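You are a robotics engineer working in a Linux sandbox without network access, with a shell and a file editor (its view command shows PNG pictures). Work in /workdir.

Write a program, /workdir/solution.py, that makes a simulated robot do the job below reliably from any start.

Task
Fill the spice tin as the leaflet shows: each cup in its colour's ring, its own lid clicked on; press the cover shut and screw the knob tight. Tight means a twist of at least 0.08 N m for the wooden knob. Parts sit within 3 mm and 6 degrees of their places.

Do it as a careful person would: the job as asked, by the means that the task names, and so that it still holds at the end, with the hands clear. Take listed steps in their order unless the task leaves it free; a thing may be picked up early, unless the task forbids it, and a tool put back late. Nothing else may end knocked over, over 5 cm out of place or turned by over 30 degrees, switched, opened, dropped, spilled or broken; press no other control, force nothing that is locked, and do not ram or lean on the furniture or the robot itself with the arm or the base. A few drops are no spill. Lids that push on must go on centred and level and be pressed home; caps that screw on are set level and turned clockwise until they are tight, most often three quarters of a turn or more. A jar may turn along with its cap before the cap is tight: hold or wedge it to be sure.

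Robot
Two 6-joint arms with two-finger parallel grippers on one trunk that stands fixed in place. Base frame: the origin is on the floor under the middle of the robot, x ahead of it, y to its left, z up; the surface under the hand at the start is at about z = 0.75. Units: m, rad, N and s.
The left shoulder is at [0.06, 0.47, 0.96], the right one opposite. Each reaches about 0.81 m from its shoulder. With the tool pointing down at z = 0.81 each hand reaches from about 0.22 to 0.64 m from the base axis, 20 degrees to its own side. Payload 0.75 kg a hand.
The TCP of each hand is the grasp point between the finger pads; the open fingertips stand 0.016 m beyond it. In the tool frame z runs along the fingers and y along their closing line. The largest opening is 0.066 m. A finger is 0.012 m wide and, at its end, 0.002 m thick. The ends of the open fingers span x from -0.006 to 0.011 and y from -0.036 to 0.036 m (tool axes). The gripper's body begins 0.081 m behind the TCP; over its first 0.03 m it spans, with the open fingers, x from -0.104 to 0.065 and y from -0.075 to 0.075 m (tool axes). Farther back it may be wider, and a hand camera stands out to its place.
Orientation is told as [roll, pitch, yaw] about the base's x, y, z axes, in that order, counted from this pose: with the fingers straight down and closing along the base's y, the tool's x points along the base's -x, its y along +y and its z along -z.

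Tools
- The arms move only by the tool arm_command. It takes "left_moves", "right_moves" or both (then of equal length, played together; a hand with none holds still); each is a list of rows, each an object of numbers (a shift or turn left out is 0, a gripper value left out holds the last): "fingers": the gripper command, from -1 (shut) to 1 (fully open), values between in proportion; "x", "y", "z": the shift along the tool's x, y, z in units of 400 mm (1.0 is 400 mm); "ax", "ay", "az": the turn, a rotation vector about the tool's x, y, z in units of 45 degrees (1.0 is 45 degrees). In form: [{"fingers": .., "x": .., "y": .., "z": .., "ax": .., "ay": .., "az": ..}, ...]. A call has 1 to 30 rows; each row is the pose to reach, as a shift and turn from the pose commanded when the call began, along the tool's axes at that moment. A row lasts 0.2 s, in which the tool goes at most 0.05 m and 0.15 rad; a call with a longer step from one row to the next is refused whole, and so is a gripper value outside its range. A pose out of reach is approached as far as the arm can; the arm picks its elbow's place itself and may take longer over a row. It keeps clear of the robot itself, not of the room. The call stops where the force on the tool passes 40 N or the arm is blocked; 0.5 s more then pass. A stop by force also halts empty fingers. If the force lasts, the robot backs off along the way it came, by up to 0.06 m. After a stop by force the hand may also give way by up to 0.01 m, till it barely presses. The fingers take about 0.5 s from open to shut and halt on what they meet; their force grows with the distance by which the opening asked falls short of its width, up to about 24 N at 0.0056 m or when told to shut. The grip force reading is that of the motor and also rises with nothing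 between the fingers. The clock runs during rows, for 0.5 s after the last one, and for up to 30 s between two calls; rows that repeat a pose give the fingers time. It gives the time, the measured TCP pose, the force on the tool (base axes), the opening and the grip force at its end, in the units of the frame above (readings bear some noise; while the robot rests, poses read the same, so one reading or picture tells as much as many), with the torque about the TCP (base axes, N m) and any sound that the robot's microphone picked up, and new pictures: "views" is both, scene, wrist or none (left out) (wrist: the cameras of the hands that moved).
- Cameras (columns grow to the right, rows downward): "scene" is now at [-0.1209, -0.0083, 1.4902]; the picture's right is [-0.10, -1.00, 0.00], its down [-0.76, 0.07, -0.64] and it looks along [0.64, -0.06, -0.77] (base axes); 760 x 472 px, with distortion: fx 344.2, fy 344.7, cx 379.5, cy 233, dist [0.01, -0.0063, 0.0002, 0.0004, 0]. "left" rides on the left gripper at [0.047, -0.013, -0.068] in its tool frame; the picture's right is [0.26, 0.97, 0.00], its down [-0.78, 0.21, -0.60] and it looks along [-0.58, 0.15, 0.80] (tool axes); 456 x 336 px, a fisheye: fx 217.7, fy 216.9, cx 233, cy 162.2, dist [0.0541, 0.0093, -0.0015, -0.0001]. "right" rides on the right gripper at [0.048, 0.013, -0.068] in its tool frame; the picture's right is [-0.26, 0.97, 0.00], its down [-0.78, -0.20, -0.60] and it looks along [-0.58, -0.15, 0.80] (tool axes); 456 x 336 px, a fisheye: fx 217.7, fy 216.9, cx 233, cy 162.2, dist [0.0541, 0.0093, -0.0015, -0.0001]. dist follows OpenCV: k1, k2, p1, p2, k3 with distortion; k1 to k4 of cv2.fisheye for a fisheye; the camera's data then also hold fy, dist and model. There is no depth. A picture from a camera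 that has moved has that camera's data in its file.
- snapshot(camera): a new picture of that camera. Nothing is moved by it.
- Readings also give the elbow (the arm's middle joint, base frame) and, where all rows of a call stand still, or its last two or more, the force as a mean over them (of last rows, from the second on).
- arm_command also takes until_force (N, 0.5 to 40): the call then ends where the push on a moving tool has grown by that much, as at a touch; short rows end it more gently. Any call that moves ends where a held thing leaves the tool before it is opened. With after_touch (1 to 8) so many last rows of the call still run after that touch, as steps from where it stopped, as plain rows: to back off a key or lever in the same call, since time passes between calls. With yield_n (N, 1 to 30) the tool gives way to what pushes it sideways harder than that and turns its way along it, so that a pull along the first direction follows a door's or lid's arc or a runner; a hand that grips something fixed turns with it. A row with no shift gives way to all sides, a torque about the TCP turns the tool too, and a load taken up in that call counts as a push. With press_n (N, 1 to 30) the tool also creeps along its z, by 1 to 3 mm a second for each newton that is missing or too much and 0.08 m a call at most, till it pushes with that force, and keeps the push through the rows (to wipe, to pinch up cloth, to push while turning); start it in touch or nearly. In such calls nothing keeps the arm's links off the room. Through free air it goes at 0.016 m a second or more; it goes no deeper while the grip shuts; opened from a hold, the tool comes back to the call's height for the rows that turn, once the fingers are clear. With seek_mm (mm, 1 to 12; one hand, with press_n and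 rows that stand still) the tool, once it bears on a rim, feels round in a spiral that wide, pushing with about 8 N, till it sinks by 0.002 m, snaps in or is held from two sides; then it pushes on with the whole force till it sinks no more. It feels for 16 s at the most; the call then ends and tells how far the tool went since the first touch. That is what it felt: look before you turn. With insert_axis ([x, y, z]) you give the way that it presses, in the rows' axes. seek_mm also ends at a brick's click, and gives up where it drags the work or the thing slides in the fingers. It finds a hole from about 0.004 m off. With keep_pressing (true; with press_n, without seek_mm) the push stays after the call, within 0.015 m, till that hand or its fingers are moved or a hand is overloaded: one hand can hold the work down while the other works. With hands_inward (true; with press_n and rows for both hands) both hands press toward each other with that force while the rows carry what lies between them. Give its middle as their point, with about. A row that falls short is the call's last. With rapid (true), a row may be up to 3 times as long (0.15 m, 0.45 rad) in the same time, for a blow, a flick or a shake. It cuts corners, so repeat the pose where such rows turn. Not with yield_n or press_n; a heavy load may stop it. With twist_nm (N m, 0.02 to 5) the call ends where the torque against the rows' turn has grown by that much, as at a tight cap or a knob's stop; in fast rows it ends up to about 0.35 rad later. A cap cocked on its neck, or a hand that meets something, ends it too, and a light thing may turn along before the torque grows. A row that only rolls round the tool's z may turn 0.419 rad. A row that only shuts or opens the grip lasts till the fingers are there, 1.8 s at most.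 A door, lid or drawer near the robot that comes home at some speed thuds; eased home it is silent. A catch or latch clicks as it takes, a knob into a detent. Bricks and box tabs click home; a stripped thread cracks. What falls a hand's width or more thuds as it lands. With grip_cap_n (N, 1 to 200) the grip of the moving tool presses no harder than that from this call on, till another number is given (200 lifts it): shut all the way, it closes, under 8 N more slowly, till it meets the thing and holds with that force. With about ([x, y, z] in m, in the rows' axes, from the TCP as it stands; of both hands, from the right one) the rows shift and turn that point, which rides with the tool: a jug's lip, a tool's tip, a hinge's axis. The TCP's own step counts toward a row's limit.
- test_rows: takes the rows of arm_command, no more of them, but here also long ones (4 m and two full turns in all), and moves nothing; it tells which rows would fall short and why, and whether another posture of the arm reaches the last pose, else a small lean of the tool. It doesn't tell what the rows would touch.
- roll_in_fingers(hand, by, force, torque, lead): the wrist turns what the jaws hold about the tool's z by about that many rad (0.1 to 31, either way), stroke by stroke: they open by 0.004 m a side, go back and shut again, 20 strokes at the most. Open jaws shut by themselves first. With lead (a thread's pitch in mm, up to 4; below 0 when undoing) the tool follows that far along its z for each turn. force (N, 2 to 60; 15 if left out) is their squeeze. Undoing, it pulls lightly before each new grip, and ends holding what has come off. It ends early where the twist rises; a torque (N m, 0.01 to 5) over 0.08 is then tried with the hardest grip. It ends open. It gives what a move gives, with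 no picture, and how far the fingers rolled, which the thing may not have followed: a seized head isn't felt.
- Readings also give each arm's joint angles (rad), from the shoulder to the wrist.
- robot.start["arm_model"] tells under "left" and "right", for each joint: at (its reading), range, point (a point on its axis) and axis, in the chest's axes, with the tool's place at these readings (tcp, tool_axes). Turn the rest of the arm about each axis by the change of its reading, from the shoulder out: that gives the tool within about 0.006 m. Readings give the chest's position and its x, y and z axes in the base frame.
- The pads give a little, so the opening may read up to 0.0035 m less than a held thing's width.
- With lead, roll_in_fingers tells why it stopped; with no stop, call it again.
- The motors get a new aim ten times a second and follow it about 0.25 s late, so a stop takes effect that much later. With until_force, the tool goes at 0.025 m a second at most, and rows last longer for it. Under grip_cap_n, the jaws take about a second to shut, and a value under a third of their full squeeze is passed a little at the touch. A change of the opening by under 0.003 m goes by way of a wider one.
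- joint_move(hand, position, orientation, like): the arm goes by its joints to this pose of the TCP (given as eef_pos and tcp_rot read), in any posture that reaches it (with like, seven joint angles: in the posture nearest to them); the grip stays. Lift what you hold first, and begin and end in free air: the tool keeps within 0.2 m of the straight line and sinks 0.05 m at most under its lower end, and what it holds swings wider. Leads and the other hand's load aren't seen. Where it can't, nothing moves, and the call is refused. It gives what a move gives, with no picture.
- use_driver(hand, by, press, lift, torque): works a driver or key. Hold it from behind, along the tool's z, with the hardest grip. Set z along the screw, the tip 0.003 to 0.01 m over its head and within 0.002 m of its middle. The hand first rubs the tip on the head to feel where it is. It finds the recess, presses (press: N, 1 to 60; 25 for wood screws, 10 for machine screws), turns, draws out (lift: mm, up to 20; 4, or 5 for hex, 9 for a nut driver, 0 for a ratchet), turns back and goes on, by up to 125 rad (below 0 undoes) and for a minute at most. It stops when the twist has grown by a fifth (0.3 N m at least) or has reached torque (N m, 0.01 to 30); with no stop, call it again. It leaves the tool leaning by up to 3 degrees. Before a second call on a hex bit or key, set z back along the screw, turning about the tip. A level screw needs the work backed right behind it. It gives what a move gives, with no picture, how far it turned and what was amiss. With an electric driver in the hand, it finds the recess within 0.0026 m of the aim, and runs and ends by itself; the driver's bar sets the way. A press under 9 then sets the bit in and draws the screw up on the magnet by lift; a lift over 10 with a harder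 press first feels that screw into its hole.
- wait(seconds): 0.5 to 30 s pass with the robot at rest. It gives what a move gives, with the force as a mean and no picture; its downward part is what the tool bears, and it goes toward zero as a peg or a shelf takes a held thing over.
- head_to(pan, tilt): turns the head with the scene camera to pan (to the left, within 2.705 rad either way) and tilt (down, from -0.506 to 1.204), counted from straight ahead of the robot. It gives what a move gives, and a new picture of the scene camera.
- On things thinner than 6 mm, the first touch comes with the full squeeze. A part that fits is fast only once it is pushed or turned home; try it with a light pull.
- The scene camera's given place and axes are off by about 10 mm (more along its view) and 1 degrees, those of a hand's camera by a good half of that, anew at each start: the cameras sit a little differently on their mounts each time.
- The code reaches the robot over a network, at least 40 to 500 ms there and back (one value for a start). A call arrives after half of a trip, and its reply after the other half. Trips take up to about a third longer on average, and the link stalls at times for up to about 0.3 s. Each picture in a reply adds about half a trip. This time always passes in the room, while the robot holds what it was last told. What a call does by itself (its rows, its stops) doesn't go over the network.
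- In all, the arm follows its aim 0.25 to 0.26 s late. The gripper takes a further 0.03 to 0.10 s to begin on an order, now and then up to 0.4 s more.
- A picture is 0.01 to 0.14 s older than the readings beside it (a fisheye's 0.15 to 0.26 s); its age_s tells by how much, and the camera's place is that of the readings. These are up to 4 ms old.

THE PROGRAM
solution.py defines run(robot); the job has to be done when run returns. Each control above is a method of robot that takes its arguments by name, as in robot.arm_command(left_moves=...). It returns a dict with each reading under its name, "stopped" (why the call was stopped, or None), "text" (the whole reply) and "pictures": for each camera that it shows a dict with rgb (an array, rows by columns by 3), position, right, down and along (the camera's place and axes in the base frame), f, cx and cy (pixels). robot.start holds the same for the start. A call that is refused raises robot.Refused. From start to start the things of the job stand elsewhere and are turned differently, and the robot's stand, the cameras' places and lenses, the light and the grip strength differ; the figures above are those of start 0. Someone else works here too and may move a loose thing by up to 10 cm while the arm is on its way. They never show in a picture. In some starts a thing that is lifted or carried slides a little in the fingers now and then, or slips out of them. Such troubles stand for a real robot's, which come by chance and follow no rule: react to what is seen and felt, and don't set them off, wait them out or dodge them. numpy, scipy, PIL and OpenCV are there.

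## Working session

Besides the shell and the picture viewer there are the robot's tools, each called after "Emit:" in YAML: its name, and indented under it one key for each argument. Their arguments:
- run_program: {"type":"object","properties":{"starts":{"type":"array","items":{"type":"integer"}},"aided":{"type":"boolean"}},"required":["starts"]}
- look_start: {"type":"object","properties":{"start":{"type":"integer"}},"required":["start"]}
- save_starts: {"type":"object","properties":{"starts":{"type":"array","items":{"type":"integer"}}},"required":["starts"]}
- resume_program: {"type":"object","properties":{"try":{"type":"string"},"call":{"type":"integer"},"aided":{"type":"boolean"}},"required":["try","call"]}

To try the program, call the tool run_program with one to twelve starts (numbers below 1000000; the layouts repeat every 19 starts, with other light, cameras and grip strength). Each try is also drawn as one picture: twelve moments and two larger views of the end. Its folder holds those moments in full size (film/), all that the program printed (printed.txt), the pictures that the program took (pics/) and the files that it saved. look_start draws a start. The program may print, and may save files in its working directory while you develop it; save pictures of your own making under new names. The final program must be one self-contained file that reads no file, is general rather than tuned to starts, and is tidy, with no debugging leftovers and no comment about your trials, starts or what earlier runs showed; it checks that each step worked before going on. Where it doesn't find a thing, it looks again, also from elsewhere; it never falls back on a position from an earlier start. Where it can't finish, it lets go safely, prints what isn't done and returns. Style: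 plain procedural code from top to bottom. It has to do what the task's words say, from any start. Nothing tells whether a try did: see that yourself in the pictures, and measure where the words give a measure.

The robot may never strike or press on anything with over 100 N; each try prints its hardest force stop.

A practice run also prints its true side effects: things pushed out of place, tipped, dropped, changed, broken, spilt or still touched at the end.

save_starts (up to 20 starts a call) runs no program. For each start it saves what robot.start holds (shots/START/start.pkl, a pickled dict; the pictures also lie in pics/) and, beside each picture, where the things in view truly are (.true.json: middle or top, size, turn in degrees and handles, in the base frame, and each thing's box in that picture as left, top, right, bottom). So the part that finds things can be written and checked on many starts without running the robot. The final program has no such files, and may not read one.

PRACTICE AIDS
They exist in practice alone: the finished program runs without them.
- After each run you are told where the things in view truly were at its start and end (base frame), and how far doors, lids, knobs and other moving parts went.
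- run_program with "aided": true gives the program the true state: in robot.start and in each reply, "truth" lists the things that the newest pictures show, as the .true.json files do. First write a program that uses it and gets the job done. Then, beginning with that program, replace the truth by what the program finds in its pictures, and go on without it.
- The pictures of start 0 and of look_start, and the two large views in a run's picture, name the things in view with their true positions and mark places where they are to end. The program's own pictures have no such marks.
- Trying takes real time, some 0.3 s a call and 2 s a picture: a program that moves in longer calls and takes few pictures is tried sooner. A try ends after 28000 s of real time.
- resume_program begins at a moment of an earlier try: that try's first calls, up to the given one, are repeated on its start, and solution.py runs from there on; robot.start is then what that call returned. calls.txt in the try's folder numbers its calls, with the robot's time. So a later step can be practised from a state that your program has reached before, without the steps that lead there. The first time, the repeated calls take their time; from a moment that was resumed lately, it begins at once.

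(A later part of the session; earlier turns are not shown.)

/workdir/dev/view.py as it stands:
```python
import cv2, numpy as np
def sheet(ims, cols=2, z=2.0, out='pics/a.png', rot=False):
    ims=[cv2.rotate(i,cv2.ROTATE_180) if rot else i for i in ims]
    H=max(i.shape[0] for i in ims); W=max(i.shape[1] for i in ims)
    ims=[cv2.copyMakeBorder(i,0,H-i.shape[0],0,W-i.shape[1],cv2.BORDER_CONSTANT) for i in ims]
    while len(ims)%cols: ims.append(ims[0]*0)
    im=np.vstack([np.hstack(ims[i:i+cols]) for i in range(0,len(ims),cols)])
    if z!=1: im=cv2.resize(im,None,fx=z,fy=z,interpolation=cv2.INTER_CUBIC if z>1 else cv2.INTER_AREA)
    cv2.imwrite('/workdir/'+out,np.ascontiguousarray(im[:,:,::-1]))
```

View /workdir/runs/029_start39/film.png

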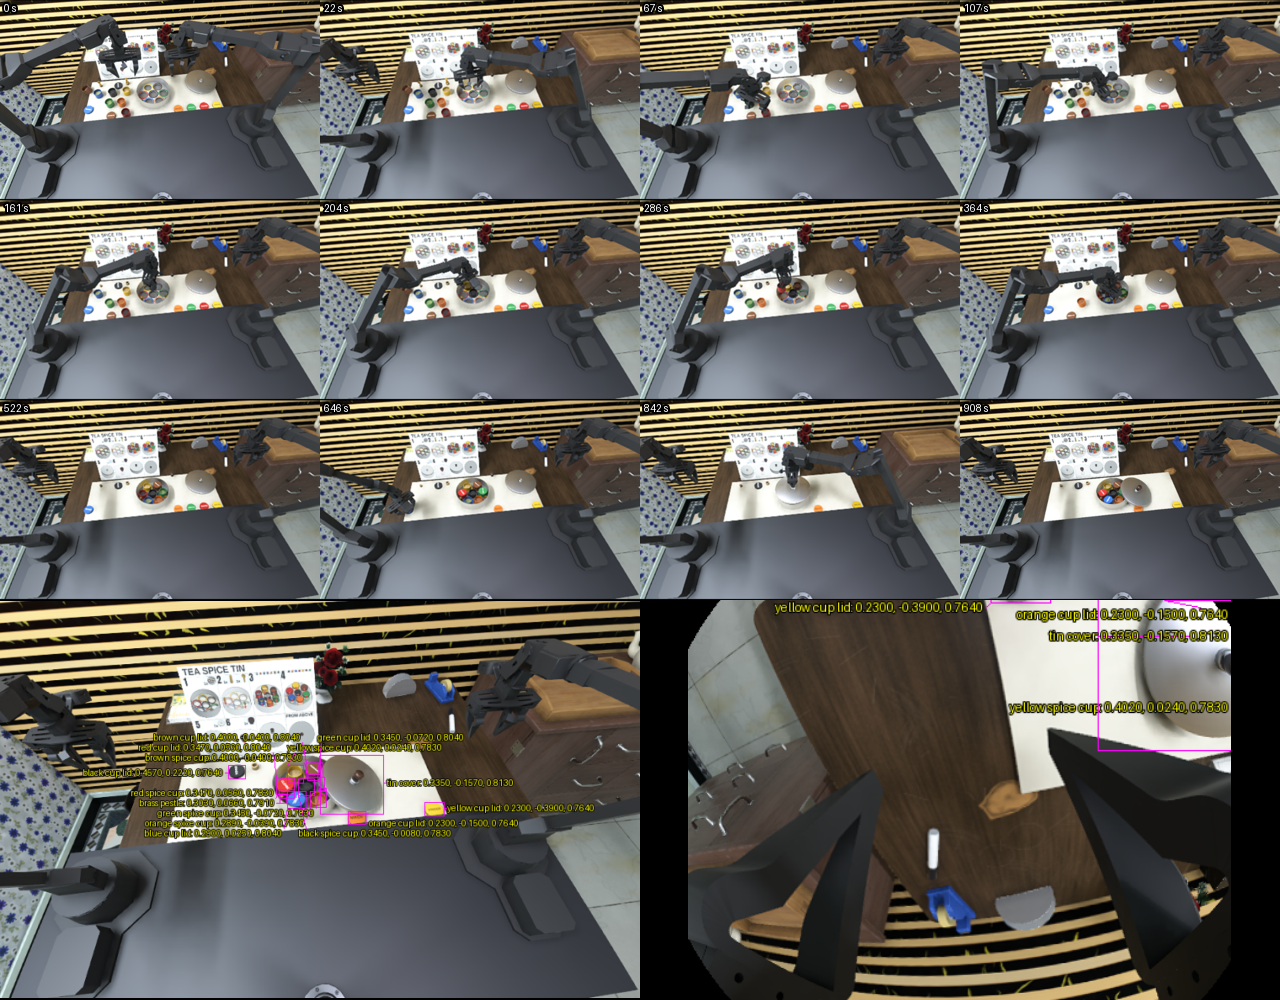

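```bash
cd /workdir && grep -v "    tin\|   travel" runs/029_start39/say.txt | grep -v "not to be found\|no hand can\|ADVANCE" | uniq -f2 | cut -c1-200 | awk '/^\[26[0-9] /{f=1} f' | sed 's/in hand //; s/held seat//' | cut -c1-170
```

```text
[263 406]  SEATED orange-cup 0.86 69 seat [-0.5 -1.  -0.2] tilt [-0.5 -4. ] snapped False
[263 406]  PLAN black-lid {'cost': 0.39, 'hand': 'left', 'lean': 0.0, 'take_cost': 0.19, 'take_yaw': -0.92, 'leave_yaw': -0.52, 'stopover': None}
[265 410]   locate black-lid True 0.91 86 col 0.49 moved [ 1.2 -0.8 -4.3] tilt [-24.3  18.3] vs truth [ 2.7 -3.7 -4.2] 0
[265 410]  PLAN black-lid None
[265 410] SKIPPED black-lid the black lid could not be put in its place
[265 410]  PLAN yellow-lid {'cost': 1.27, 'hand': 'right', 'lean': 0.1, 'take_cost': 0.75, 'take_yaw': 2.88, 'leave_yaw': 0.52, 'stopover': None}
[269 447]   locate yellow-lid True 0.81 80 col 0.61 moved [ 0.5  1.6 -2.3] tilt [-5.8 30.5] vs truth [-1.8 -0.2 -2.2] 0
[269 447]  PLAN yellow-lid {'cost': 6.51, 'hand': 'right', 'lean': -0.1, 'take_cost': 5.68, 'take_yaw': -0.39, 'leave_yaw': -2.75, 'stopover': None}
[272 459]   locate yellow-lid True 0.91 85 col 0.85 moved [ 0.7 -1.  -0.3] tilt [-31.6  25.1] vs truth [-1.2 -1.2 -2.5] 0
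[272 459]  PLAN yellow-lid {'cost': 5.99, 'hand': 'right', 'lean': -0.1, 'take_cost': 5.17, 'take_yaw': -0.26, 'leave_yaw': -2.75, 'stopover': None}
[274 464]   locate yellow-lid True 0.90 83 col 0.77 moved [-0.2  0.  -0.3] tilt [-44.4  11.1] vs truth [-1.5 -1.2 -2.8] 0
[274 464]  PLAN yellow-lid {'cost': 6.29, 'hand': 'right', 'lean': -0.1, 'take_cost': 5.46, 'take_yaw': 0.0, 'leave_yaw': -2.75, 'stopover': None}
[276 468]   locate yellow-lid True 0.93 85 col 0.84 moved [ 0.6 -0.2 -0.5] tilt [-63.8  28. ] vs truth [-1.1 -1.3 -3.3] 0
[276 468] PRINT yellow lid: it is not where it was
[276 468] SKIPPED yellow-lid the yellow lid could not be put in its place
[276 468]  PLAN brown-lid {'cost': 1.3, 'hand': 'left', 'lean': 0.2, 'take_cost': 0.73, 'take_yaw': -2.75, 'leave_yaw': -0.52, 'stopover': None}
[279 478]   locate brown-lid True 0.81 81 col 0.36 moved [ 1.5 -0.8 -0.8] tilt [-67.2 -33.9] vs truth [ 1.9 -2.9 -0.7] 0
[282 482]   grasped brown-lid tool [230.7 247.  775.8] F [0.8, -2.3, 5.7] T [0.25, 0.11, 0.02] gap 52.4
[284 484]    brown-lid NEW 0.94/0.70 74 slid [ -1.1   0.3   0.8  -3.9 -93.1   0.7] near [-0.3  0.  -0.8 -7.1 -4.3  0.7] gap 52.4
[284 484]     [-173.6  285.3   39.9] tilt [12.1 11.1]
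[287 492]    brown-lid KEPT 0.59/0.51 47 slid [  0.2  -0.   -2.7 -11.7 -32.    1. ] gap 52.4
[287 492]     [-0.2  1.7 25.2] tilt [  9.6 -16.8]
[289 494]    brown-lid NEW 0.77/0.54 61 slid [ 0.5 -0.1 -0.3 11.2  5.7 -1.3] gap 52.4
[289 494]     [-2.3  3.   9.6] tilt [21.3 -4.5]
[291 495]    brown-lid KEPT 0.78/0.77 62 slid [ 0.2 -0.  -0.4 -3.7  8.5  0.5] gap 52.4
[291 495]     [ 1.3 -1.3 11.8] tilt [-6.9  6.6]
[295 500]   hover brown-lid [-0.8  0.9  8.3]
[298 502]    brown-lid KEPT 0.73/0.74 59 slid [ 0.3 -0.2 -0.3  1.5 11.7 -0.2] gap 52.4
[298 502]     [1.1 0.3 0.1] tilt [-1.7 -2.4]
[298 502]   lowered brown-lid entry [ 1.6 -0.8  1.3] snapped False tool [403.  -43.  817.2] F [3.0, -3.6, 1.5] T [-0.05, -0.09, -0.01] gap 52.4
[303 507]    ! arm_command None heard: snap
[305 512]   PRESSED brown-lid True
[306 512]  NOT SEATED brown-lid 0.50 49 seat [-2.1  2.5 -0.1] tilt [1.1 0. ] snapped True
[309 515]  SEATED brown-lid 0.66 67 seat [ 0.3 -0.4 -0. ] tilt [1.5 1.1] snapped True
[309 515]  PLAN red-lid {'cost': 1.71, 'hand': 'right', 'lean': 0.1, 'take_cost': 0.62, 'take_yaw': 2.88, 'leave_yaw': 1.83, 'stopover': None}
[312 528]   locate red-lid True 0.81 80 col 0.46 moved [ 1.3  0.6 -0.2] tilt [-63.4  48. ] vs truth [-0.9 -1.1 -0.1] 0
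[318 536]   grasped red-lid tool [ 227.2 -309.2  777. ] F [-1.96, -3.16, 2.02] T [0.01, 0.01, 0.05] gap 51.8
[320 537]    red-lid KEPT 0.81/0.74 63 slid [  0.1  -0.4   0.4  29.4 -85.2  -0.8] near [ 0.8 -0.2 -1.1 15.9 -5.9 -1.1] gap 51.8
[320 537]     [-116.  -370.1   40.6] tilt [-58.3  34.2]
[322 543]    red-lid KEPT 0.75/0.75 59 slid [ 0.  -0.1  0.1 -7.   3.9  0.6] gap 51.8
[322 543]     [ 4.9 -0.9 44.5] tilt [-8.9 -5.5]
[324 545]    red-lid KEPT 0.77/0.72 61 slid [ -0.7  -0.5   1.1  -9.4 -23.7   0.1] gap 51.8
[324 545]     [ 1.5  0.8 12.4] tilt [-4.1  0.6]
[328 550]   hover red-lid [ 0.5 -0.8 11.4]
[330 551]    ! arm_command None heard: snap
[330 555]   FEEL red-lid entry [0.  2.  7.2] then [-0.5  0.9  0.3] True tool [348.1  58.3 816.1] F [-1.3, -2.1, 0.4] T [-0.04, 0.06, 0.06] gap 51.8
[330 555]   lowered red-lid entry [0.  2.  7.2] snapped True tool [348.1  58.3 816.1] F [-1.3, -2.1, 0.4] T [-0.04, 0.06, 0.06] gap 51.8
[334 559]  NOT SEATED red-lid 0.49 48 seat [ 0.2  1.2 -0. ] tilt [ 0.8 -0.1] snapped True
[337 562]  NOT SEATED red-lid 0.43 44 seat [-0.6  1.  -0. ] tilt [-0.5  3.4] snapped True
[340 567]  SEATED red-lid 0.58 59 seat [ 0.8 -1.1 -0.1] tilt [4.2 0.9] snapped True
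[340 567]  PLAN green-lid {'cost': 1.77, 'hand': 'right', 'lean': -0.1, 'take_cost': 0.59, 'take_yaw': 0.26, 'leave_yaw': 1.18, 'stopover': None}
[342 572]   locate green-lid True 0.91 85 col 0.78 moved [ 0.7 -0.3 -1.7] tilt [-14.3  10.6] vs truth [-0.9 -2.1 -1.5] 0
[342 572]  PLAN green-lid {'cost': 2.51, 'hand': 'right', 'lean': -0.1, 'take_cost': 1.33, 'take_yaw': -0.39, 'leave_yaw': 1.18, 'stopover': None}
[344 576]   locate green-lid True 0.92 84 col 0.84 moved [-0.  -0.1  0.3] tilt [-12.4  33.8] vs truth [-0.9 -2.1 -1.3] 0
[344 576]  PLAN green-lid {'cost': 3.88, 'hand': 'right', 'lean': -0.1, 'take_cost': 2.7, 'take_yaw': -0.39, 'leave_yaw': 1.18, 'stopover': None}
[346 580]   locate green-lid True 0.90 84 col 0.84 moved [ 0.2 -0.4 -0.1] tilt [-12.5  35.6] vs truth [-0.7 -2.5 -1.4] 0
[350 585]   grasped green-lid tool [ 234.1 -234.4  775. ] F [1.82, 3.09, -1.05] T [0.0, -0.06, -0.05] gap 52.4
[352 587]    green-lid KEPT 0.96/0.97 71 slid [  1.1  -0.1  -0.8 -14.7  18.3  -1.1] near [  0.9  -0.1  -0.4 -15.6   4.   -0.7] gap 52.4
[352 587]     [-112.6 -161.6   38.8] tilt [-14.5  19.1]
[354 592]    green-lid KEPT 0.91/0.92 67 slid [ 0.4  0.1 -0.7 -0.3 16.5 -0. ] gap 52.4
[354 592]     [-1.   0.9 38.6] tilt [ 0.8 -3.9]
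[356 593]    green-lid KEPT 0.82/0.74 61 slid [ 0.5  0.2 -0.8 -4.  20.5 -0.3] gap 52.4
[356 593]     [ 1.1  1.5 13.4] tilt [-3.5 -1.1]
[359 596]   hover green-lid [-0.4 -0.1 10.3]
[361 602]   FEEL green-lid entry [0.1 0.7 4. ] then [0.4 0.3 2.3] False tool [347.  -70.2 818.5] F [-2.3, -4.8, 1.2] T [0.12, 0.01, 0.03] gap 52.4
[362 602]    ! arm_command None heard: snap
[362 602]   lowered green-lid entry [0.1 0.7 4. ] snapped True tool [347.  -69.6 814.5] F [-2.6, -4.7, 4.2] T [-0.04, 0.08, 0.04] gap 52.4
[366 606]  SEATED green-lid 0.80 75 seat [ 0.3  0.6 -0.5] tilt [3.8 2.4] snapped True
[366 606]  PLAN blue-lid {'cost': 3.58, 'hand': 'left', 'lean': 0.0, 'take_cost': 0.48, 'take_yaw': -0.39, 'leave_yaw': -1.05, 'stopover': None}
[369 616]   locate blue-lid True 0.84 79 col 0.74 moved [-0.  -0.2 -2.7] tilt [-51.8  -5.5] vs truth [ 3.1 -2.5 -2.6] 0
[369 616]  PLAN blue-lid {'cost': 4.52, 'hand': 'left', 'lean': 0.0, 'take_cost': 1.42, 'take_yaw': -2.36, 'leave_yaw': -1.05, 'stopover': None}
[371 625]   locate blue-lid True 0.87 81 col 0.77 moved [-0.5 -1.2 -0.4] tilt [-1. 37.] vs truth [ 2.9 -3.4 -3. ] 0
[371 625]  PLAN blue-lid {'cost': 4.39, 'hand': 'left', 'lean': 0.0, 'take_cost': 1.29, 'take_yaw': 0.0, 'leave_yaw': -1.05, 'stopover': None}
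[373 634]   locate blue-lid True 0.89 85 col 0.80 moved [0.6 1.1 0.1] tilt [-34.4 -15.4] vs truth [ 3.3 -2.7 -2.8] 0
[373 634]  PLAN blue-lid {'cost': 7.19, 'hand': 'left', 'lean': 0.0, 'take_cost': 4.1, 'take_yaw': -2.36, 'leave_yaw': -1.05, 'stopover': None}
[375 643]   locate blue-lid True 0.86 81 col 0.75 moved [-0.8 -0.9 -0.2] tilt [ 7.5 21.7] vs truth [ 2.8 -3.4 -3. ] 0
[378 647]   grasped blue-lid tool [286.2 386.8 774. ] F [-0.34, 1.24, 6.94] T [0.23, 0.06, -0.01] gap 52.8
[380 649]    blue-lid KEPT 0.91/0.88 68 slid [ 0.1  0.3 -2.4 -6.3  1.7  0.2] near [-0.1  0.3 -1.8 -5.4 -7.   0.5] gap 52.6
[380 649]     [-12.1 364.3  39.9] tilt [ 8.6 27.4]
[382 655]    blue-lid NEW 0.79/0.31 59 slid [ 0.8  0.  -1.7 -3.2 -6.8 -0. ] gap 52.6
[382 655]     [ 4.5  2.4 39.9] tilt [-10.4   2.2]
[384 657]    blue-lid KEPT 0.81/0.68 61 slid [ 0.1  0.  -0.2 -0.3 27.8  0. ] gap 52.6
[384 657]     [ 2.6 -1.5 13.5] tilt [-1.6  3.1]
[386 658]    blue-lid KEPT 0.81/0.72 61 slid [ 0.2 -0.1 -0.5 -2.1 31.8 -0.1] gap 52.6
[386 658]     [-0.2 -0.5 11.5] tilt [ 1.9 -3.3]
[390 662]   hover blue-lid [-0.9  1.1  9.2]
[392 663]    ! arm_command None heard: snap
[392 664]   lowered blue-lid entry [-0.3  0.5  1.5] snapped True tool [294.1  18.9 812.6] F [-0.4, 1.1, 9.7] T [-0.11, 0.05, 0.0] gap 52.6
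[396 668]  SEATED blue-lid 0.65 61 seat [-0.8  0.6 -0.3] tilt [-0. -1.] snapped True
[396 668]  PLAN orange-lid {'cost': 3.81, 'hand': 'right', 'lean': 0.0, 'take_cost': 0.32, 'take_yaw': 3.01, 'leave_yaw': 0.92, 'stopover': None}
[400 684]   locate orange-lid True 0.85 80 col 0.41 moved [ 1.3  0.8 -2.4] tilt [  9.8 -46.7] vs truth [ 0.3 -1.3 -2.3] 0
[400 684]  PLAN orange-lid None
[400 684] SKIPPED orange-lid the orange lid could not be put in its place
[400 684]  PLAN steel-cover {'cost': 0.0, 'hand': 'right', 'lean': 0.0, 'take_cost': 0.0, 'take_yaw': 0.39, 'leave_yaw': 1.05, 'stopover': None}
[402 718]   locate steel-cover True 0.79 126 col 1.00 moved [ 3.5 -1.4  0.6] tilt [  6.6 -12.2]
[407 724]   grasped steel-cover tool [ 429.  -345.6  788. ] F [5.9, 1.58, -0.55] T [-0.16, 0.03, 0.04] gap 27.0
[409 726]    steel-cover KEPT 0.78/0.74 78 slid [-1.4 -0.5 -0.5  6.7 12.9  0.3] near [-1.2 -0.3 -0.4  8.5 10.9  0.6] gap 27.0
[409 726]     [  87.1 -334.2   19.1] tilt [20.2  1.5]
[411 730]    steel-cover KEPT 0.77/0.78 77 slid [-0.1 -0.2 -0.1 -3.5  2.6  0.6] gap 27.0
[411 730]     [ 0.3 -2.2 18.9] tilt [-9.1  6.6]
[413 731]    steel-cover KEPT 0.77/0.76 77 slid [-0.1 -0.2 -0.1 -3.4  2.1  0.5] gap 27.0
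[413 731]     [ 0.2  1.2 16.4] tilt [-4.4 -2.6]
[417 736]   hover steel-cover [-0.5 -0.1 12.9]
[419 741]   FEEL steel-cover entry [0.1 0.7 6.6] then [-0.4  0.1  3.5] False tool [346.8  -9.  849. ] F [-4.7, -7.8, -1.5] T [0.12, -0.07, 0.01] gap 27.0
[421 742]    steel-cover KEPT 0.78/0.58 78 slid [ 0.1 -0.2 -0.  -4.4 24.9  0.8] gap 27.0
[421 742]     [ 0.6  1.4 -0.3] tilt [-4.4 -9.7]
[421 742]   lowered steel-cover entry [0.1 0.7 6.6] snapped False tool [347.6  -8.  845.2] F [-1.1, 0.5, 4.6] T [0.11, -0.09, -0.1] gap 27.0
[423 743]    ! arm_command None heard: snap
[425 746]  SEATED steel-cover 0.84 127 seat [-0.9  1.1  0.9] tilt [0.4 7.1] snapped True
[425 746]  PLAN wooden-knob {'cost': 0.26, 'hand': 'right', 'lean': 0.0, 'take_cost': 0.01, 'take_yaw': 0.26, 'leave_yaw': 2.88, 'stopover': None}
[427 752]   locate wooden-knob True 0.82 70 col 0.55 moved [0.8 0.2 2.6] tilt [ 0.6 -6.1]
[433 759]   grasped wooden-knob tool [ 511.  -160.9  786.7] F [0.19, -0.03, 1.79] T [-0.11, 0.1, -0.13] gap 28.4
[435 760]    wooden-knob NEW 0.82/0.61 50 slid [ 1.4  0.2 -1.7  3.  18.  -0.1] near [ 0.2  0.2 -0.1 -2.8  1.3  0. ] gap 28.4
[435 760]     [ 162.2 -149.7   -4.6] tilt [20.1 -1.1]
[437 767]    wooden-knob KEPT 0.80/0.77 49 slid [ -0.6  -0.    0.6  -2.2 -10.4  -0. ] gap 28.4
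[437 767]     [ 1.6  1.4 21.8] tilt [-0.1  2.3]
[439 768]    wooden-knob KEPT 0.80/0.80 49 slid [-0.6  0.   0.7 -5.1 -9.2  0. ] gap 28.4
[439 768]     [ 2.1  3.1 13.6] tilt [-5.2 -8. ]
[441 769]    wooden-knob KEPT 0.80/0.80 49 slid [-0.6  0.   0.7 -3.6 -6.3  0. ] gap 28.4
[441 769]     [-0.4 -0.3  9.3] tilt [0.8 0.9]
[441 769]   hover wooden-knob [-0.4 -0.3  9.3]
[445 779]    ! arm_command None heard: pop
[446 780]    wooden-knob NEW 0.83/0.48 49 slid [ 0.2  0.1  1.1 -8.2 23.7  0.3] gap 28.4
[446 780]     [-1.2  0.6 13.3] tilt [ -1.6 -11.4]
[450 794]    wooden-knob KEPT 0.77/0.75 47 slid [-0.1 -0.1 -0.1  3.1 -8.4 -0.1] gap 28.4
[450 794]     [ 2.  -0.5 20.3] tilt [-21.8  18. ]
[452 795]    wooden-knob KEPT 0.83/0.80 49 slid [-0.  -0.  -0.2  2.1 -5.1 -0.1] gap 28.4
[452 795]     [ 0.1 -1.1 11.5] tilt [-4.4 10. ]
[456 799]   hover wooden-knob [-0.1 -0.8  6.7]
[461 810]    wooden-knob KEPT 0.87/0.83 53 slid [ 0.5  0.  -0.   0.8 15.4 -0. ] gap 28.4
[461 810]     [-1.2  0.6 11.1] tilt [ 0.6 -3.4]
[465 824]    wooden-knob KEPT 0.82/0.78 47 slid [ 0.5  0.  -0.   1.3 13.6 -0.1] gap 28.4
[465 824]     [ 0.5  0.6 20.4] tilt [-17.7  14.5]
[467 825]    wooden-knob KEPT 0.83/0.78 48 slid [ 0.4  0.  -0.   0.8 12.6 -0. ] gap 28.4
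[467 825]     [-1.1  0.9  5.4] tilt [-0.4  7.5]
[471 829]   hover wooden-knob [ 1.2 -0.9 11.4]
[476 840]    wooden-knob KEPT 0.85/0.71 53 slid [ 0.7  0.1 -0.  -3.4 22.3  0.2] gap 28.4
[476 840]     [-1.2  0.9  9.4] tilt [ 5.2 -5.1]
[480 854]    wooden-knob KEPT 0.84/0.75 51 slid [ 0.6 -0.  -0.1 -0.3 16.3  0. ] gap 28.4
[480 854]     [ 3.3  1.8 19.2] tilt [-16.5  17.7]
[482 855]    wooden-knob KEPT 0.82/0.76 49 slid [ 0.3  0.  -0.  -2.3  2.1  0.1] gap 28.4
[482 855]     [0.8 0.6 4.8] tilt [2.2 3.2]
[485 858]   hover wooden-knob [-0.   0.3 10.7]
[490 870]    wooden-knob KEPT 0.81/0.73 47 slid [ 0.6  0.1 -0.  -2.5 14.1  0.2] gap 28.4
[490 870]     [-1.4  2.1 11.6] tilt [ 4.5 -5.8]
[493 883] PRINT wooden knob: its thread does not take
[496 890]    ! arm_command stopped in row 5 (right hand): the force on the tool passed its limit at 53 N (the readings are from after the stop); the commanded pose is now
[497 891]    ! arm_command stopped in row 9 (right hand): the force on the tool passed its limit at 48 N (the readings are from after the stop); the commanded pose is now
[498 893]    ! arm_command stopped in row 9 (right hand): the force on the tool passed its limit at 46 N (the readings are from after the stop); the commanded pose is now
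[499 896]    ! arm_command stopped in row 9 (right hand): the force on the tool passed its limit at 40 N (the readings are from after the stop); the commanded pose is now
[500 898]    ! arm_command None stops so far: 4, the hardest at 53 N
[502 902]   set down tool [ 335.3 -168.4  884. ] F [0.1, -0.2, -4.5] T [0.06, -0.09, 0.03] gap 43.4
[502 902]  PLAN wooden-knob {'cost': 0.26, 'hand': 'right', 'lean': 0.0, 'take_cost': 0.01, 'take_yaw': 0.39, 'leave_yaw': 2.88, 'stopover': None}
[503 902]    ! arm_command None stops so far: 4, the hardest at 53 N
[504 904]   locate wooden-knob False 0.27 25 col 0.48 moved [13.2 15.2 -0.2] tilt [-2.3 -3.8]
[504 904]  MAP wooden-knob 0.16 None
[504 904] PRINT wooden knob: it is not where it was
[504 904] SKIPPED wooden-knob the wooden knob could not be put in its place
[504 904] PRINT The tin is filled, shut and screwed tight.
[505 904]    ! arm_command None stops so far: 4, the hardest at 53 N
```

```bash
cd /workdir && grep -v "    tin\|   travel\|in hand\|held seat" runs/029_start41/say.txt | grep -v "not to be found\|no hand can\|ADVANCE\|grasped\|hover" | uniq -f2 | sed "s/'//g; s/take_//g; s/ stopover: None//" | cut -c1-150
```

```text
[32 77]  MAP brass-pestle 0.48 [117. 167.] | brass-spoon 0.51 [122. 347.] | black-cup 0.27 [ 87. 431.] | yellow-cup 0.45 [ 41. 168.] | brown-cup 0.34 
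[32 77]  PLAN brass-pestle {cost: 2.13, hand: left, lean: 0.1, cost: 0.37, yaw: -0.65, leave_yaw: 1.96,}
[34 100]   locate brass-pestle True 0.81 58 col 0.69 moved [ 4.6  1.  -0.1] tilt [-0.6 -1.2] vs truth [-0.5 -7.3  0.7] 0
[52 129]   lowered brass-pestle entry [-1.3  0.7 13.7] snapped False tool [405.5  59.1 828.6] F [0.8, -1.6, 2.4] T [0.07, 0.01, 0.09] gap 12.9
[56 133]  SEATED brass-pestle 0.91 64 seat [-0.1 -0.2  0. ] tilt [ 0.3 -0.7] snapped False
[56 133]  PLAN brass-spoon {cost: 1.39, hand: left, lean: 0.6, cost: 0.49, yaw: 0.0, leave_yaw: 0.0,}
[59 146]   locate brass-spoon True 0.64 21 col 0.75 moved [1.8 2.7 0. ] tilt [ 1.  -0.1] vs truth [ 2.  -5.5  1.3] 0
[73 168]   lowered brass-spoon entry [-0.6  0.8 12.8] snapped False tool [404.4 -81.7 824.6] F [-3.7, 3.9, 5.9] T [0.19, 0.11, 0.01] gap 3.1
[77 172]  SEATED brass-spoon 0.72 23 seat [-0.6 -0.5 -0. ] tilt [-0.8  0.6] snapped False
[77 172]  PLAN black-cup {cost: 0.51, hand: left, lean: 0.3, cost: 0.25, yaw: -0.92, leave_yaw: -0.92,}
[79 178]   locate black-cup True 0.67 73 col 0.29 moved [  1.3 -10.2   0.3] tilt [ 35.1 269.7] vs truth [ 5.9 -9.5 -4.6] 17
[98 206]   lowered black-cup entry [ 0.  -0.4 13.4] snapped False tool [449.3 -16.4 802.7] F [2.1, -2.3, 2.8] T [0.01, 0.04, 0.02] gap 46.8
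[102 211]  NOT SEATED black-cup 0.49 38 seat [-0.6  0.8 -0.2] tilt [-0.6  0.3] snapped False
[105 215]  NOT SEATED black-cup 0.50 37 seat [-1.3  0.1 -0.1] tilt [-1.2 -2. ] snapped False
[108 221]  NOT SEATED black-cup 0.45 33 seat [ 0.1  1.6 -0.1] tilt [1.3 0.8] snapped False
[108 221] PRINT black cup: it does not sit in its place
[108 221] SKIPPED black-cup the black cup could not be put in its place
[108 221]  PLAN yellow-cup {cost: 1.16, hand: left, lean: 0.6, cost: 0.48, yaw: -1.57, leave_yaw: 0.0,}
[110 226]   locate yellow-cup True 0.87 85 col 0.56 moved [ 2.4  0.4 -0.7] tilt [-11.7  11.8] vs truth [ 1.1 -7.   0. ] 0
[126 251]   lowered yellow-cup entry [ 1.3  0.7 13.6] snapped False tool [499.4  16.7 806. ] F [2.1, -1.7, 3.1] T [0.07, 0.04, 0.04] gap 46.8
[130 256]  SEATED yellow-cup 0.91 73 seat [-0.  -0.3 -0.1] tilt [ 1.5 -0.1] snapped False
[130 256]  PLAN brown-cup {cost: 1.24, hand: left, lean: 0.6, cost: 0.49, yaw: -1.44, leave_yaw: -1.05,}
[133 266]   locate brown-cup True 0.93 88 col 0.40 moved [-1.7  2.  -1.7] tilt [-2.3 -9.7] vs truth [ 1.9 -6.9 -1. ] 0
[149 292]   FEEL brown-cup entry [ 0.2 -1.1 17.1] then [-0.8 -0.3 14.5] False tool [499.  -42.6 820.4] F [0.2, 0.2, -1.7] T [-0.19, -0.07, 0.06] gap 4
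[157 303]   FEEL brown-cup entry [ 0.3  0.5 14.4] then [ 0.4  0.6 11.1] False tool [500.  -41.8 816.9] F [4.5, -5.7, -2.6] T [-0.06, -0.08, 0.1] gap 4
[159 305]   lowered brown-cup entry [ 0.3  0.5 14.4] snapped False tool [500.  -42.4 805.5] F [-0.8, 1.5, 4.5] T [0.21, 0.14, 0.02] gap 46.5
[163 311]  SEATED brown-cup 0.54 43 seat [-0.7  0.5 -0.1] tilt [0.  1.1] snapped False
[163 311]  PLAN red-cup {cost: 2.2, hand: right, lean: 0.5, cost: 0.63, yaw: 1.18, leave_yaw: 1.83,}
[166 324]   locate red-cup True 0.79 75 col 0.28 moved [-2.1 -1.   0.3] tilt [15.1 18.2] vs truth [-2.8 -3.1  1.1] 0
[186 354]   FEEL red-cup entry [-0.5 -0.8 19.3] then [-0.9 -0.  17.6] False tool [443.9  49.7 822.5] F [-2.6, -3.2, -0.6] T [0.02, 0.02, 0.13] gap 46.
[197 368]   FEEL red-cup entry [ 1.6  1.3 16.3] then [-0.2 -0.2 11.2] False tool [443.6  48.5 816.4] F [-11.7, -12.4, 0.7] T [0.05, 0.05, 0.05] gap 46
[199 370]   lowered red-cup entry [ 1.6  1.3 16.3] snapped False tool [443.8  48.9 805.4] F [1.2, 1.3, 2.2] T [-0.13, 0.04, -0.03] gap 46.5
[203 375]  SEATED red-cup 0.92 72 seat [ 0.2 -0.5 -0.1] tilt [ 2.9 -3.9] snapped False
[203 375]  PLAN green-cup {cost: 3.42, hand: left, lean: 0.0, cost: 0.05, yaw: -0.13, leave_yaw: -0.92, stopover: array([0.297, 0.056, 0.759])}
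[206 385]   locate green-cup True 0.88 96 col 0.41 moved [-1.9 -8.3  5.9] tilt [  6.3 264.8] vs truth [ 3.1 -4.6  0.5] 16
[218 407]   set down tool [299.4  55.  852.3] F [0.6, 0.5, -3.6] T [-0.1, -0.03, -0.04] gap 62.4
[218 407]  PLAN green-cup {cost: 1.86, hand: right, lean: 0.2, cost: 0.17, yaw: 1.05, leave_yaw: -1.96,}
[221 418]   locate green-cup True 0.90 98 col 0.47 moved [-3.9  0.   0.3] tilt [12.2 -2.4] vs truth [-2.2 -3.7  1.7] 0
[237 442]   lowered green-cup entry [ 1.1 -0.5 13.1] snapped False tool [447.1 -76.7 805.5] F [-10.5, -11.4, 2.4] T [0.06, -0.16, 0.03] gap 46.5
[241 447]  SEATED green-cup 0.74 60 seat [ 0.2  0.5 -0.1] tilt [-2.8 -2.4] snapped False
[241 447]  PLAN blue-cup {cost: 1.7, hand: left, lean: -0.1, cost: 0.28, yaw: -0.65, leave_yaw: -0.79,}
[245 460]   locate blue-cup True 0.92 102 col 0.34 moved [ 3.3  3.9 -1.3] tilt [ 5.3 -1.3] vs truth [ 2.3 -3.6 -0.5] 0
[261 484]   lowered blue-cup entry [-0.6 -0.7 13.5] snapped False tool [393.8  16.  805.1] F [-0.1, -2.4, 4.5] T [0.15, 0.11, 0.08] gap 45.6
[265 489]  SEATED blue-cup 0.86 75 seat [ 0.6  0.3 -0.3] tilt [ 0.9 -0.4] snapped False
[265 489]  PLAN orange-cup {cost: 1.67, hand: left, lean: 0.4, cost: 0.33, yaw: 0.39, leave_yaw: -2.09,}
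[267 495]   locate orange-cup True 0.85 94 col 0.29 moved [ 4.9  1.  -2.2] tilt [1.9 1.6] vs truth [ 3.3 -4.  -1.5] 0
[286 524]   lowered orange-cup entry [ 0.2  0.1 13.9] snapped False tool [392.5 -44.6 805.8] F [-3.4, 1.8, 2.6] T [0.03, 0.02, 0.04] gap 46.5
[290 529]  SEATED orange-cup 0.95 77 seat [ 0.4 -0.4 -0.1] tilt [1.  1.7] snapped False
[290 529]  PLAN yellow-lid {cost: 3.71, hand: right, lean: 0.4, cost: 2.64, yaw: -1.31, leave_yaw: 0.52,}
[293 544]   locate yellow-lid True 0.92 92 col 0.57 moved [ 3.5  0.  -2.5] tilt [ 9.2 -5.1] vs truth [-0.5 -3.3 -1.8] 0
[293 544]  PLAN yellow-lid {cost: 9.29, hand: right, lean: 0.0, cost: 5.29, yaw: -0.52, leave_yaw: 1.05, stopover: array([ 0.3  , -0.106,  0.759])}
[295 552]   locate yellow-lid True 0.89 83 col 0.80 moved [ 0.1 -0.3 -0.8] tilt [-16.8  16.7] vs truth [-0.6 -3.5 -2.6] 0
[295 552]  PLAN yellow-lid {cost: 10.36, hand: right, lean: 0.0, cost: 6.35, yaw: 1.57, leave_yaw: 1.05, stopover: array([ 0.3  , -0.106,  0.759])}
[297 561]   locate yellow-lid True 0.82 80 col 0.67 moved [0.5 0.6 0.8] tilt [-4.2 61.4] vs truth [-0.  -2.6 -1.8] 0
[309 581]   set down tool [ 302.2 -103.1  826. ] F [-0.3, 0.3, -3.9] T [0.08, -0.02, -0.03] gap 66.1
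[309 581]  PLAN yellow-lid {cost: 2.33, hand: right, lean: 0.4, cost: 1.25, yaw: 2.62, leave_yaw: 0.52,}
[311 586]   locate yellow-lid True 0.80 79 col 0.42 moved [-0.3  0.6 -1.2] tilt [  6.6 -17.1] vs truth [-0.8 -1.7  0.2] 0
[311 586]  PLAN yellow-lid {cost: 3.6, hand: left, lean: 0.3, cost: 2.2, yaw: -0.13, leave_yaw: 0.0,}
[315 603]   locate yellow-lid True 0.95 94 col 0.54 moved [-0.2 -2.3 -0.2] tilt [2.5 6.4] vs truth [-1.  -3.8 -0.1] 0
[315 603]  PLAN yellow-lid {cost: 4.79, hand: right, lean: 0.0, cost: 0.78, yaw: 1.31, leave_yaw: 1.05, stopover: array([ 0.3  , -0.106,  0.759])}
[319 619]   locate yellow-lid True 0.89 82 col 0.82 moved [ 0.6  1.2 -0.6] tilt [-30.5   9. ] vs truth [-0.6 -2.6 -0.7] 0
[319 619]  PLAN yellow-lid {cost: 3.91, hand: left, lean: -0.3, cost: 2.03, yaw: 1.57, leave_yaw: -3.14,}
[322 634]   locate yellow-lid True 0.92 76 col 0.88 moved [-1.3 -1.2  1.3] tilt [-1.6 29.5] vs truth [-1.7 -3.7  0.6] 0
[343 670]   FEEL yellow-lid entry [-0.3  1.6  4.3] then [-0.5  1.4  4.7] False tool [496.7  19.9 821.3] F [-4.5, 5.8, -2.2] T [-0.07, -0.06, 0.06] gap
[351 682]   FEEL yellow-lid entry [ 0.  -0.6  4.2] then [-1.3  0.3 -0.1] False tool [496.2  18.9 816.5] F [2.8, -3.0, -2.7] T [-0.03, 0.01, -0.09] gap
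[352 682]    ! arm_command None heard: snap
[352 683]   lowered yellow-lid entry [ 0.  -0.6  4.2] snapped True tool [497.2  18.2 815.1] F [-2.9, 3.9, 6.3] T [0.23, 0.17, -0.02] gap 51.8
[356 688]  SEATED yellow-lid 0.56 36 seat [ 0.4 -0.3 -0.1] tilt [-0.2  0. ] snapped True
[356 688]  PLAN brown-lid {cost: 2.07, hand: left, lean: 0.5, cost: 0.85, yaw: -1.96, leave_yaw: -1.05,}
[359 698]   locate brown-lid True 0.88 87 col 0.50 moved [ 4.4  3.2 -2.3] tilt [123.5 131.4] vs truth [ 3.8 -7.6 -0.6] 11
[359 698]  PLAN brown-lid {cost: 2.3, hand: left, lean: 0.5, cost: 1.08, yaw: 0.0, leave_yaw: -1.05,}
[361 705]   locate brown-lid True 0.95 100 col 0.56 moved [ 1.1  0.5 -0.6] tilt [130.5 134.5] vs truth [ 5.  -7.1 -1.3] 11
[377 732]   FEEL brown-lid entry [ 0.1 -1.1  5.1] then [ 0.8 -0.4  4.4] False tool [501.1 -41.7 822. ] F [8.9, -8.8, -1.4] T [0.0, 0.13, -0.01] gap 51
[388 744]    ! arm_command None heard: snap
[388 745]   lowered brown-lid entry [ 0.7 -1.   1.2] snapped True tool [500.9 -42.3 816.9] F [1.6, -1.8, 0.3] T [-0.22, -0.23, 0.07] gap 51.8
[392 750]  SEATED brown-lid 0.75 79 seat [ 0.5  0.  -0.3] tilt [ 3. -6.] snapped True
[392 750]  PLAN red-lid {cost: 3.12, hand: right, lean: 0.4, cost: 1.6, yaw: -0.92, leave_yaw: 1.7,}
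[395 762]   locate red-lid True 0.95 94 col 0.65 moved [ 4.6  0.5 -3.4] tilt [4.2 6. ] vs truth [ 0.1 -4.  -2.6] 0
[395 762]  PLAN red-lid {cost: 10.0, hand: right, lean: 0.0, cost: 7.2, yaw: 0.92, leave_yaw: 0.13, stopover: array([0.301, 0.014, 0.759])}
[398 773]   locate red-lid True 0.92 85 col 0.88 moved [ 0.   0.6 -0.6] tilt [-33.4 -15.8] vs truth [-0.1 -3.5 -3.3] 0
[398 773]  PLAN red-lid None
[398 773] SKIPPED red-lid the red lid could not be put in its place
[398 773]  PLAN green-lid {cost: 1.87, hand: right, lean: 0.1, cost: 0.61, yaw: 0.65, leave_yaw: -1.83,}
[400 802]   locate green-lid True 0.88 84 col 0.79 moved [ 2.5 -1.  -2.8] tilt [ 8.7 -3. ] vs truth [ 0.  -4.2 -2. ] 0
[400 802]  PLAN green-lid {cost: 7.0, hand: right, lean: 0.0, cost: 5.06, yaw: -0.26, leave_yaw: 1.18,}
[402 808]   locate green-lid True 0.89 82 col 0.88 moved [-0.2 -0.5 -0.2] tilt [-15.3  28.5] vs truth [-0.3 -4.4 -2.3] 0
[402 808]  PLAN green-lid {cost: 7.97, hand: right, lean: -0.1, cost: 6.71, yaw: -1.05, leave_yaw: 1.31,}
[404 814]   locate green-lid True 0.94 84 col 0.89 moved [-0.3  0.3  0.5] tilt [-8.  42.2] vs truth [-0.6 -4.1 -1.7] 0
[419 842]   FEEL green-lid entry [0.7 0.2 3.7] then [-1.1  0.4  1.2] False tool [448.4 -73.1 818.1] F [-10.0, -9.9, 0.3] T [-0.01, -0.12, 0.07] gap 52
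[420 842]    ! arm_command None heard: snap
[420 843]   lowered green-lid entry [0.7 0.2 3.7] snapped True tool [449.3 -73.1 815.2] F [7.1, 7.6, 8.8] T [-0.15, -0.06, 0.01] gap 52.6
[424 847]  SEATED green-lid 0.51 45 seat [ 0.4  0.5 -0.1] tilt [1.  1.2] snapped True
[424 847]  PLAN blue-lid {cost: 1.13, hand: left, lean: 0.0, cost: 0.32, yaw: -0.39, leave_yaw: -0.79,}
[427 857]   locate blue-lid True 0.92 88 col 0.72 moved [ 4.5  2.1 -2.6] tilt [-19.6   1.5] vs truth [ 4.6 -5.  -1.9] 0
[427 857]  PLAN blue-lid {cost: 5.6, hand: left, lean: 0.0, cost: 4.79, yaw: -0.13, leave_yaw: -0.79,}
[429 862]   locate blue-lid True 0.93 88 col 0.69 moved [-0.  -0.1  0.2] tilt [-23.6   3.4] vs truth [ 4.6 -5.  -1.7] 0
[444 882]    ! arm_command None heard: snap
[444 884]   lowered blue-lid entry [0.2 0.  1.4] snapped True tool [393.8  15.8 816.3] F [-5.7, 8.8, 5.2] T [-0.06, -0.14, -0.05] gap 52.1
[448 889]  SEATED blue-lid 0.64 62 seat [-0.7  0.1 -0.3] tilt [ 0.4 -1.7] snapped True
[448 889]  PLAN orange-lid {cost: 3.35, hand: right, lean: 0.0, cost: 0.32, yaw: 0.79, leave_yaw: 0.79,}
[451 899]   locate orange-lid True 0.89 85 col 0.79 moved [ 4.5  2.  -2.4] tilt [-17.8  -5.5] vs truth [-0.2 -3.5 -1.7] 0
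[451 899]  PLAN orange-lid {cost: 7.07, hand: right, lean: 0.0, cost: 4.04, yaw: 0.26, leave_yaw: 0.79,}
[453 905]   locate orange-lid True 0.87 81 col 0.78 moved [ 0.1  0.  -0.6] tilt [-22.6   4. ] vs truth [-0.2 -3.4 -2.3] 0
[453 905]  PLAN orange-lid {cost: 9.12, hand: right, lean: 0.0, cost: 6.09, yaw: 3.01, leave_yaw: 0.79,}
[456 917]   locate orange-lid True 0.84 79 col 0.40 moved [-0.7  1.6  0.6] tilt [19.8 36.1] vs truth [-0.6 -1.7 -1.7] 0
[456 917]  PLAN orange-lid {cost: 7.31, hand: right, lean: 0.0, cost: 4.28, yaw: 1.05, leave_yaw: 0.79,}
[458 926]   locate orange-lid True 0.94 84 col 0.85 moved [ 0.7 -1.3  0. ] tilt [-29.3  -8.2] vs truth [-0.2 -3.3 -1.6] 0
[458 926] PRINT orange lid: it is not where it was
[458 926] SKIPPED orange-lid the orange lid could not be put in its place
[458 926]  PLAN steel-cover {cost: 0.32, hand: right, lean: 0.2, cost: 0.17, yaw: 0.92, leave_yaw: 0.92,}
[460 931]   locate steel-cover True 0.64 96 col 1.00 moved [-1.2 -2.5 -2.1] tilt [-18.2  -2.6]
[478 954]   lowered steel-cover entry [-1.4 -1.3  3.7] snapped False tool [445.6 -15.5 848.9] F [-7.3, -9.0, 3.5] T [0.22, 0.26, 0.16] gap 27.2
[485 964]    ! arm_command None heard: snap
[487 968]   PRESSED steel-cover True
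[488 968]  SEATED steel-cover 0.64 94 seat [ 0.   0.2 -1. ] tilt [7.8 4.7] snapped True
[499 985]  SLID TIN [-58.  -15.5   0. ] [49.4 17.5  0. ]
[499 985]  PLAN wooden-knob {cost: 6.67, hand: right, lean: 0.7, cost: 4.31, yaw: 0.39, leave_yaw: 0.0, stopover: array([ 0.299, -0.137,  0.759])}
[501 990]   locate wooden-knob True 0.65 62 col 0.56 moved [ 2.4 -0.1 -1.6] tilt [11.  -0.1]
[501 990]  PLAN wooden-knob {cost: 4.13, hand: right, lean: 0.7, cost: 1.76, yaw: 0.13, leave_yaw: 0.0, stopover: array([ 0.299, -0.137,  0.759])}
[503 995]   locate wooden-knob True 0.76 63 col 0.54 moved [0.1 0.4 0.4] tilt [14.3  0.6]
[509 1002]    ! arm_command stopped in row 3 (right hand): the force on the tool passed its limit at 41 N (the readings are from after the stop); the 
[510 1004]    ! arm_command None stops so far: 1, the hardest at 41 N
[511 1007] PRINT wooden knob: the fingers did not get hold of it
[511 1007] SKIPPED wooden-knob the wooden knob could not be put in its place
[512 1007]    ! arm_command None stops so far: 1, the hardest at 41 N
[517 1015]    ! arm_command None heard: pop | stops so far: 1, the hardest at 41 N
[518 1018]    ! arm_command None stops so far: 1, the hardest at 41 N
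[519 1020]    ! arm_command None heard: snap | stops so far: 1, the hardest at 41 N
[520 1021]    ! arm_command None stops so far: 1, the hardest at 41 N
[521 1022]  SLID TIN [49.3 17.9  0. ] [10.5 -4.4  0. ]
[521 1022] PRINT The tin is filled, shut and screwed tight.
[522 1022]    ! arm_command None stops so far: 1, the hardest at 41 N
```

```bash
cd /workdir && python - <<'E'
import sys,glob,cv2; sys.path.insert(0,'/workdir/dev')
from view import sheet
ims=[cv2.imread('/workdir/runs/029_start%d/o%04d.jpg'%a)[:,:,::-1] for a in [(41,102),(41,105),(41,424),(39,306),(39,334),(39,337)]]
sheet([i[60:560,150:750] for i in ims],3,0.85)
E
```

```text
(no output)
```

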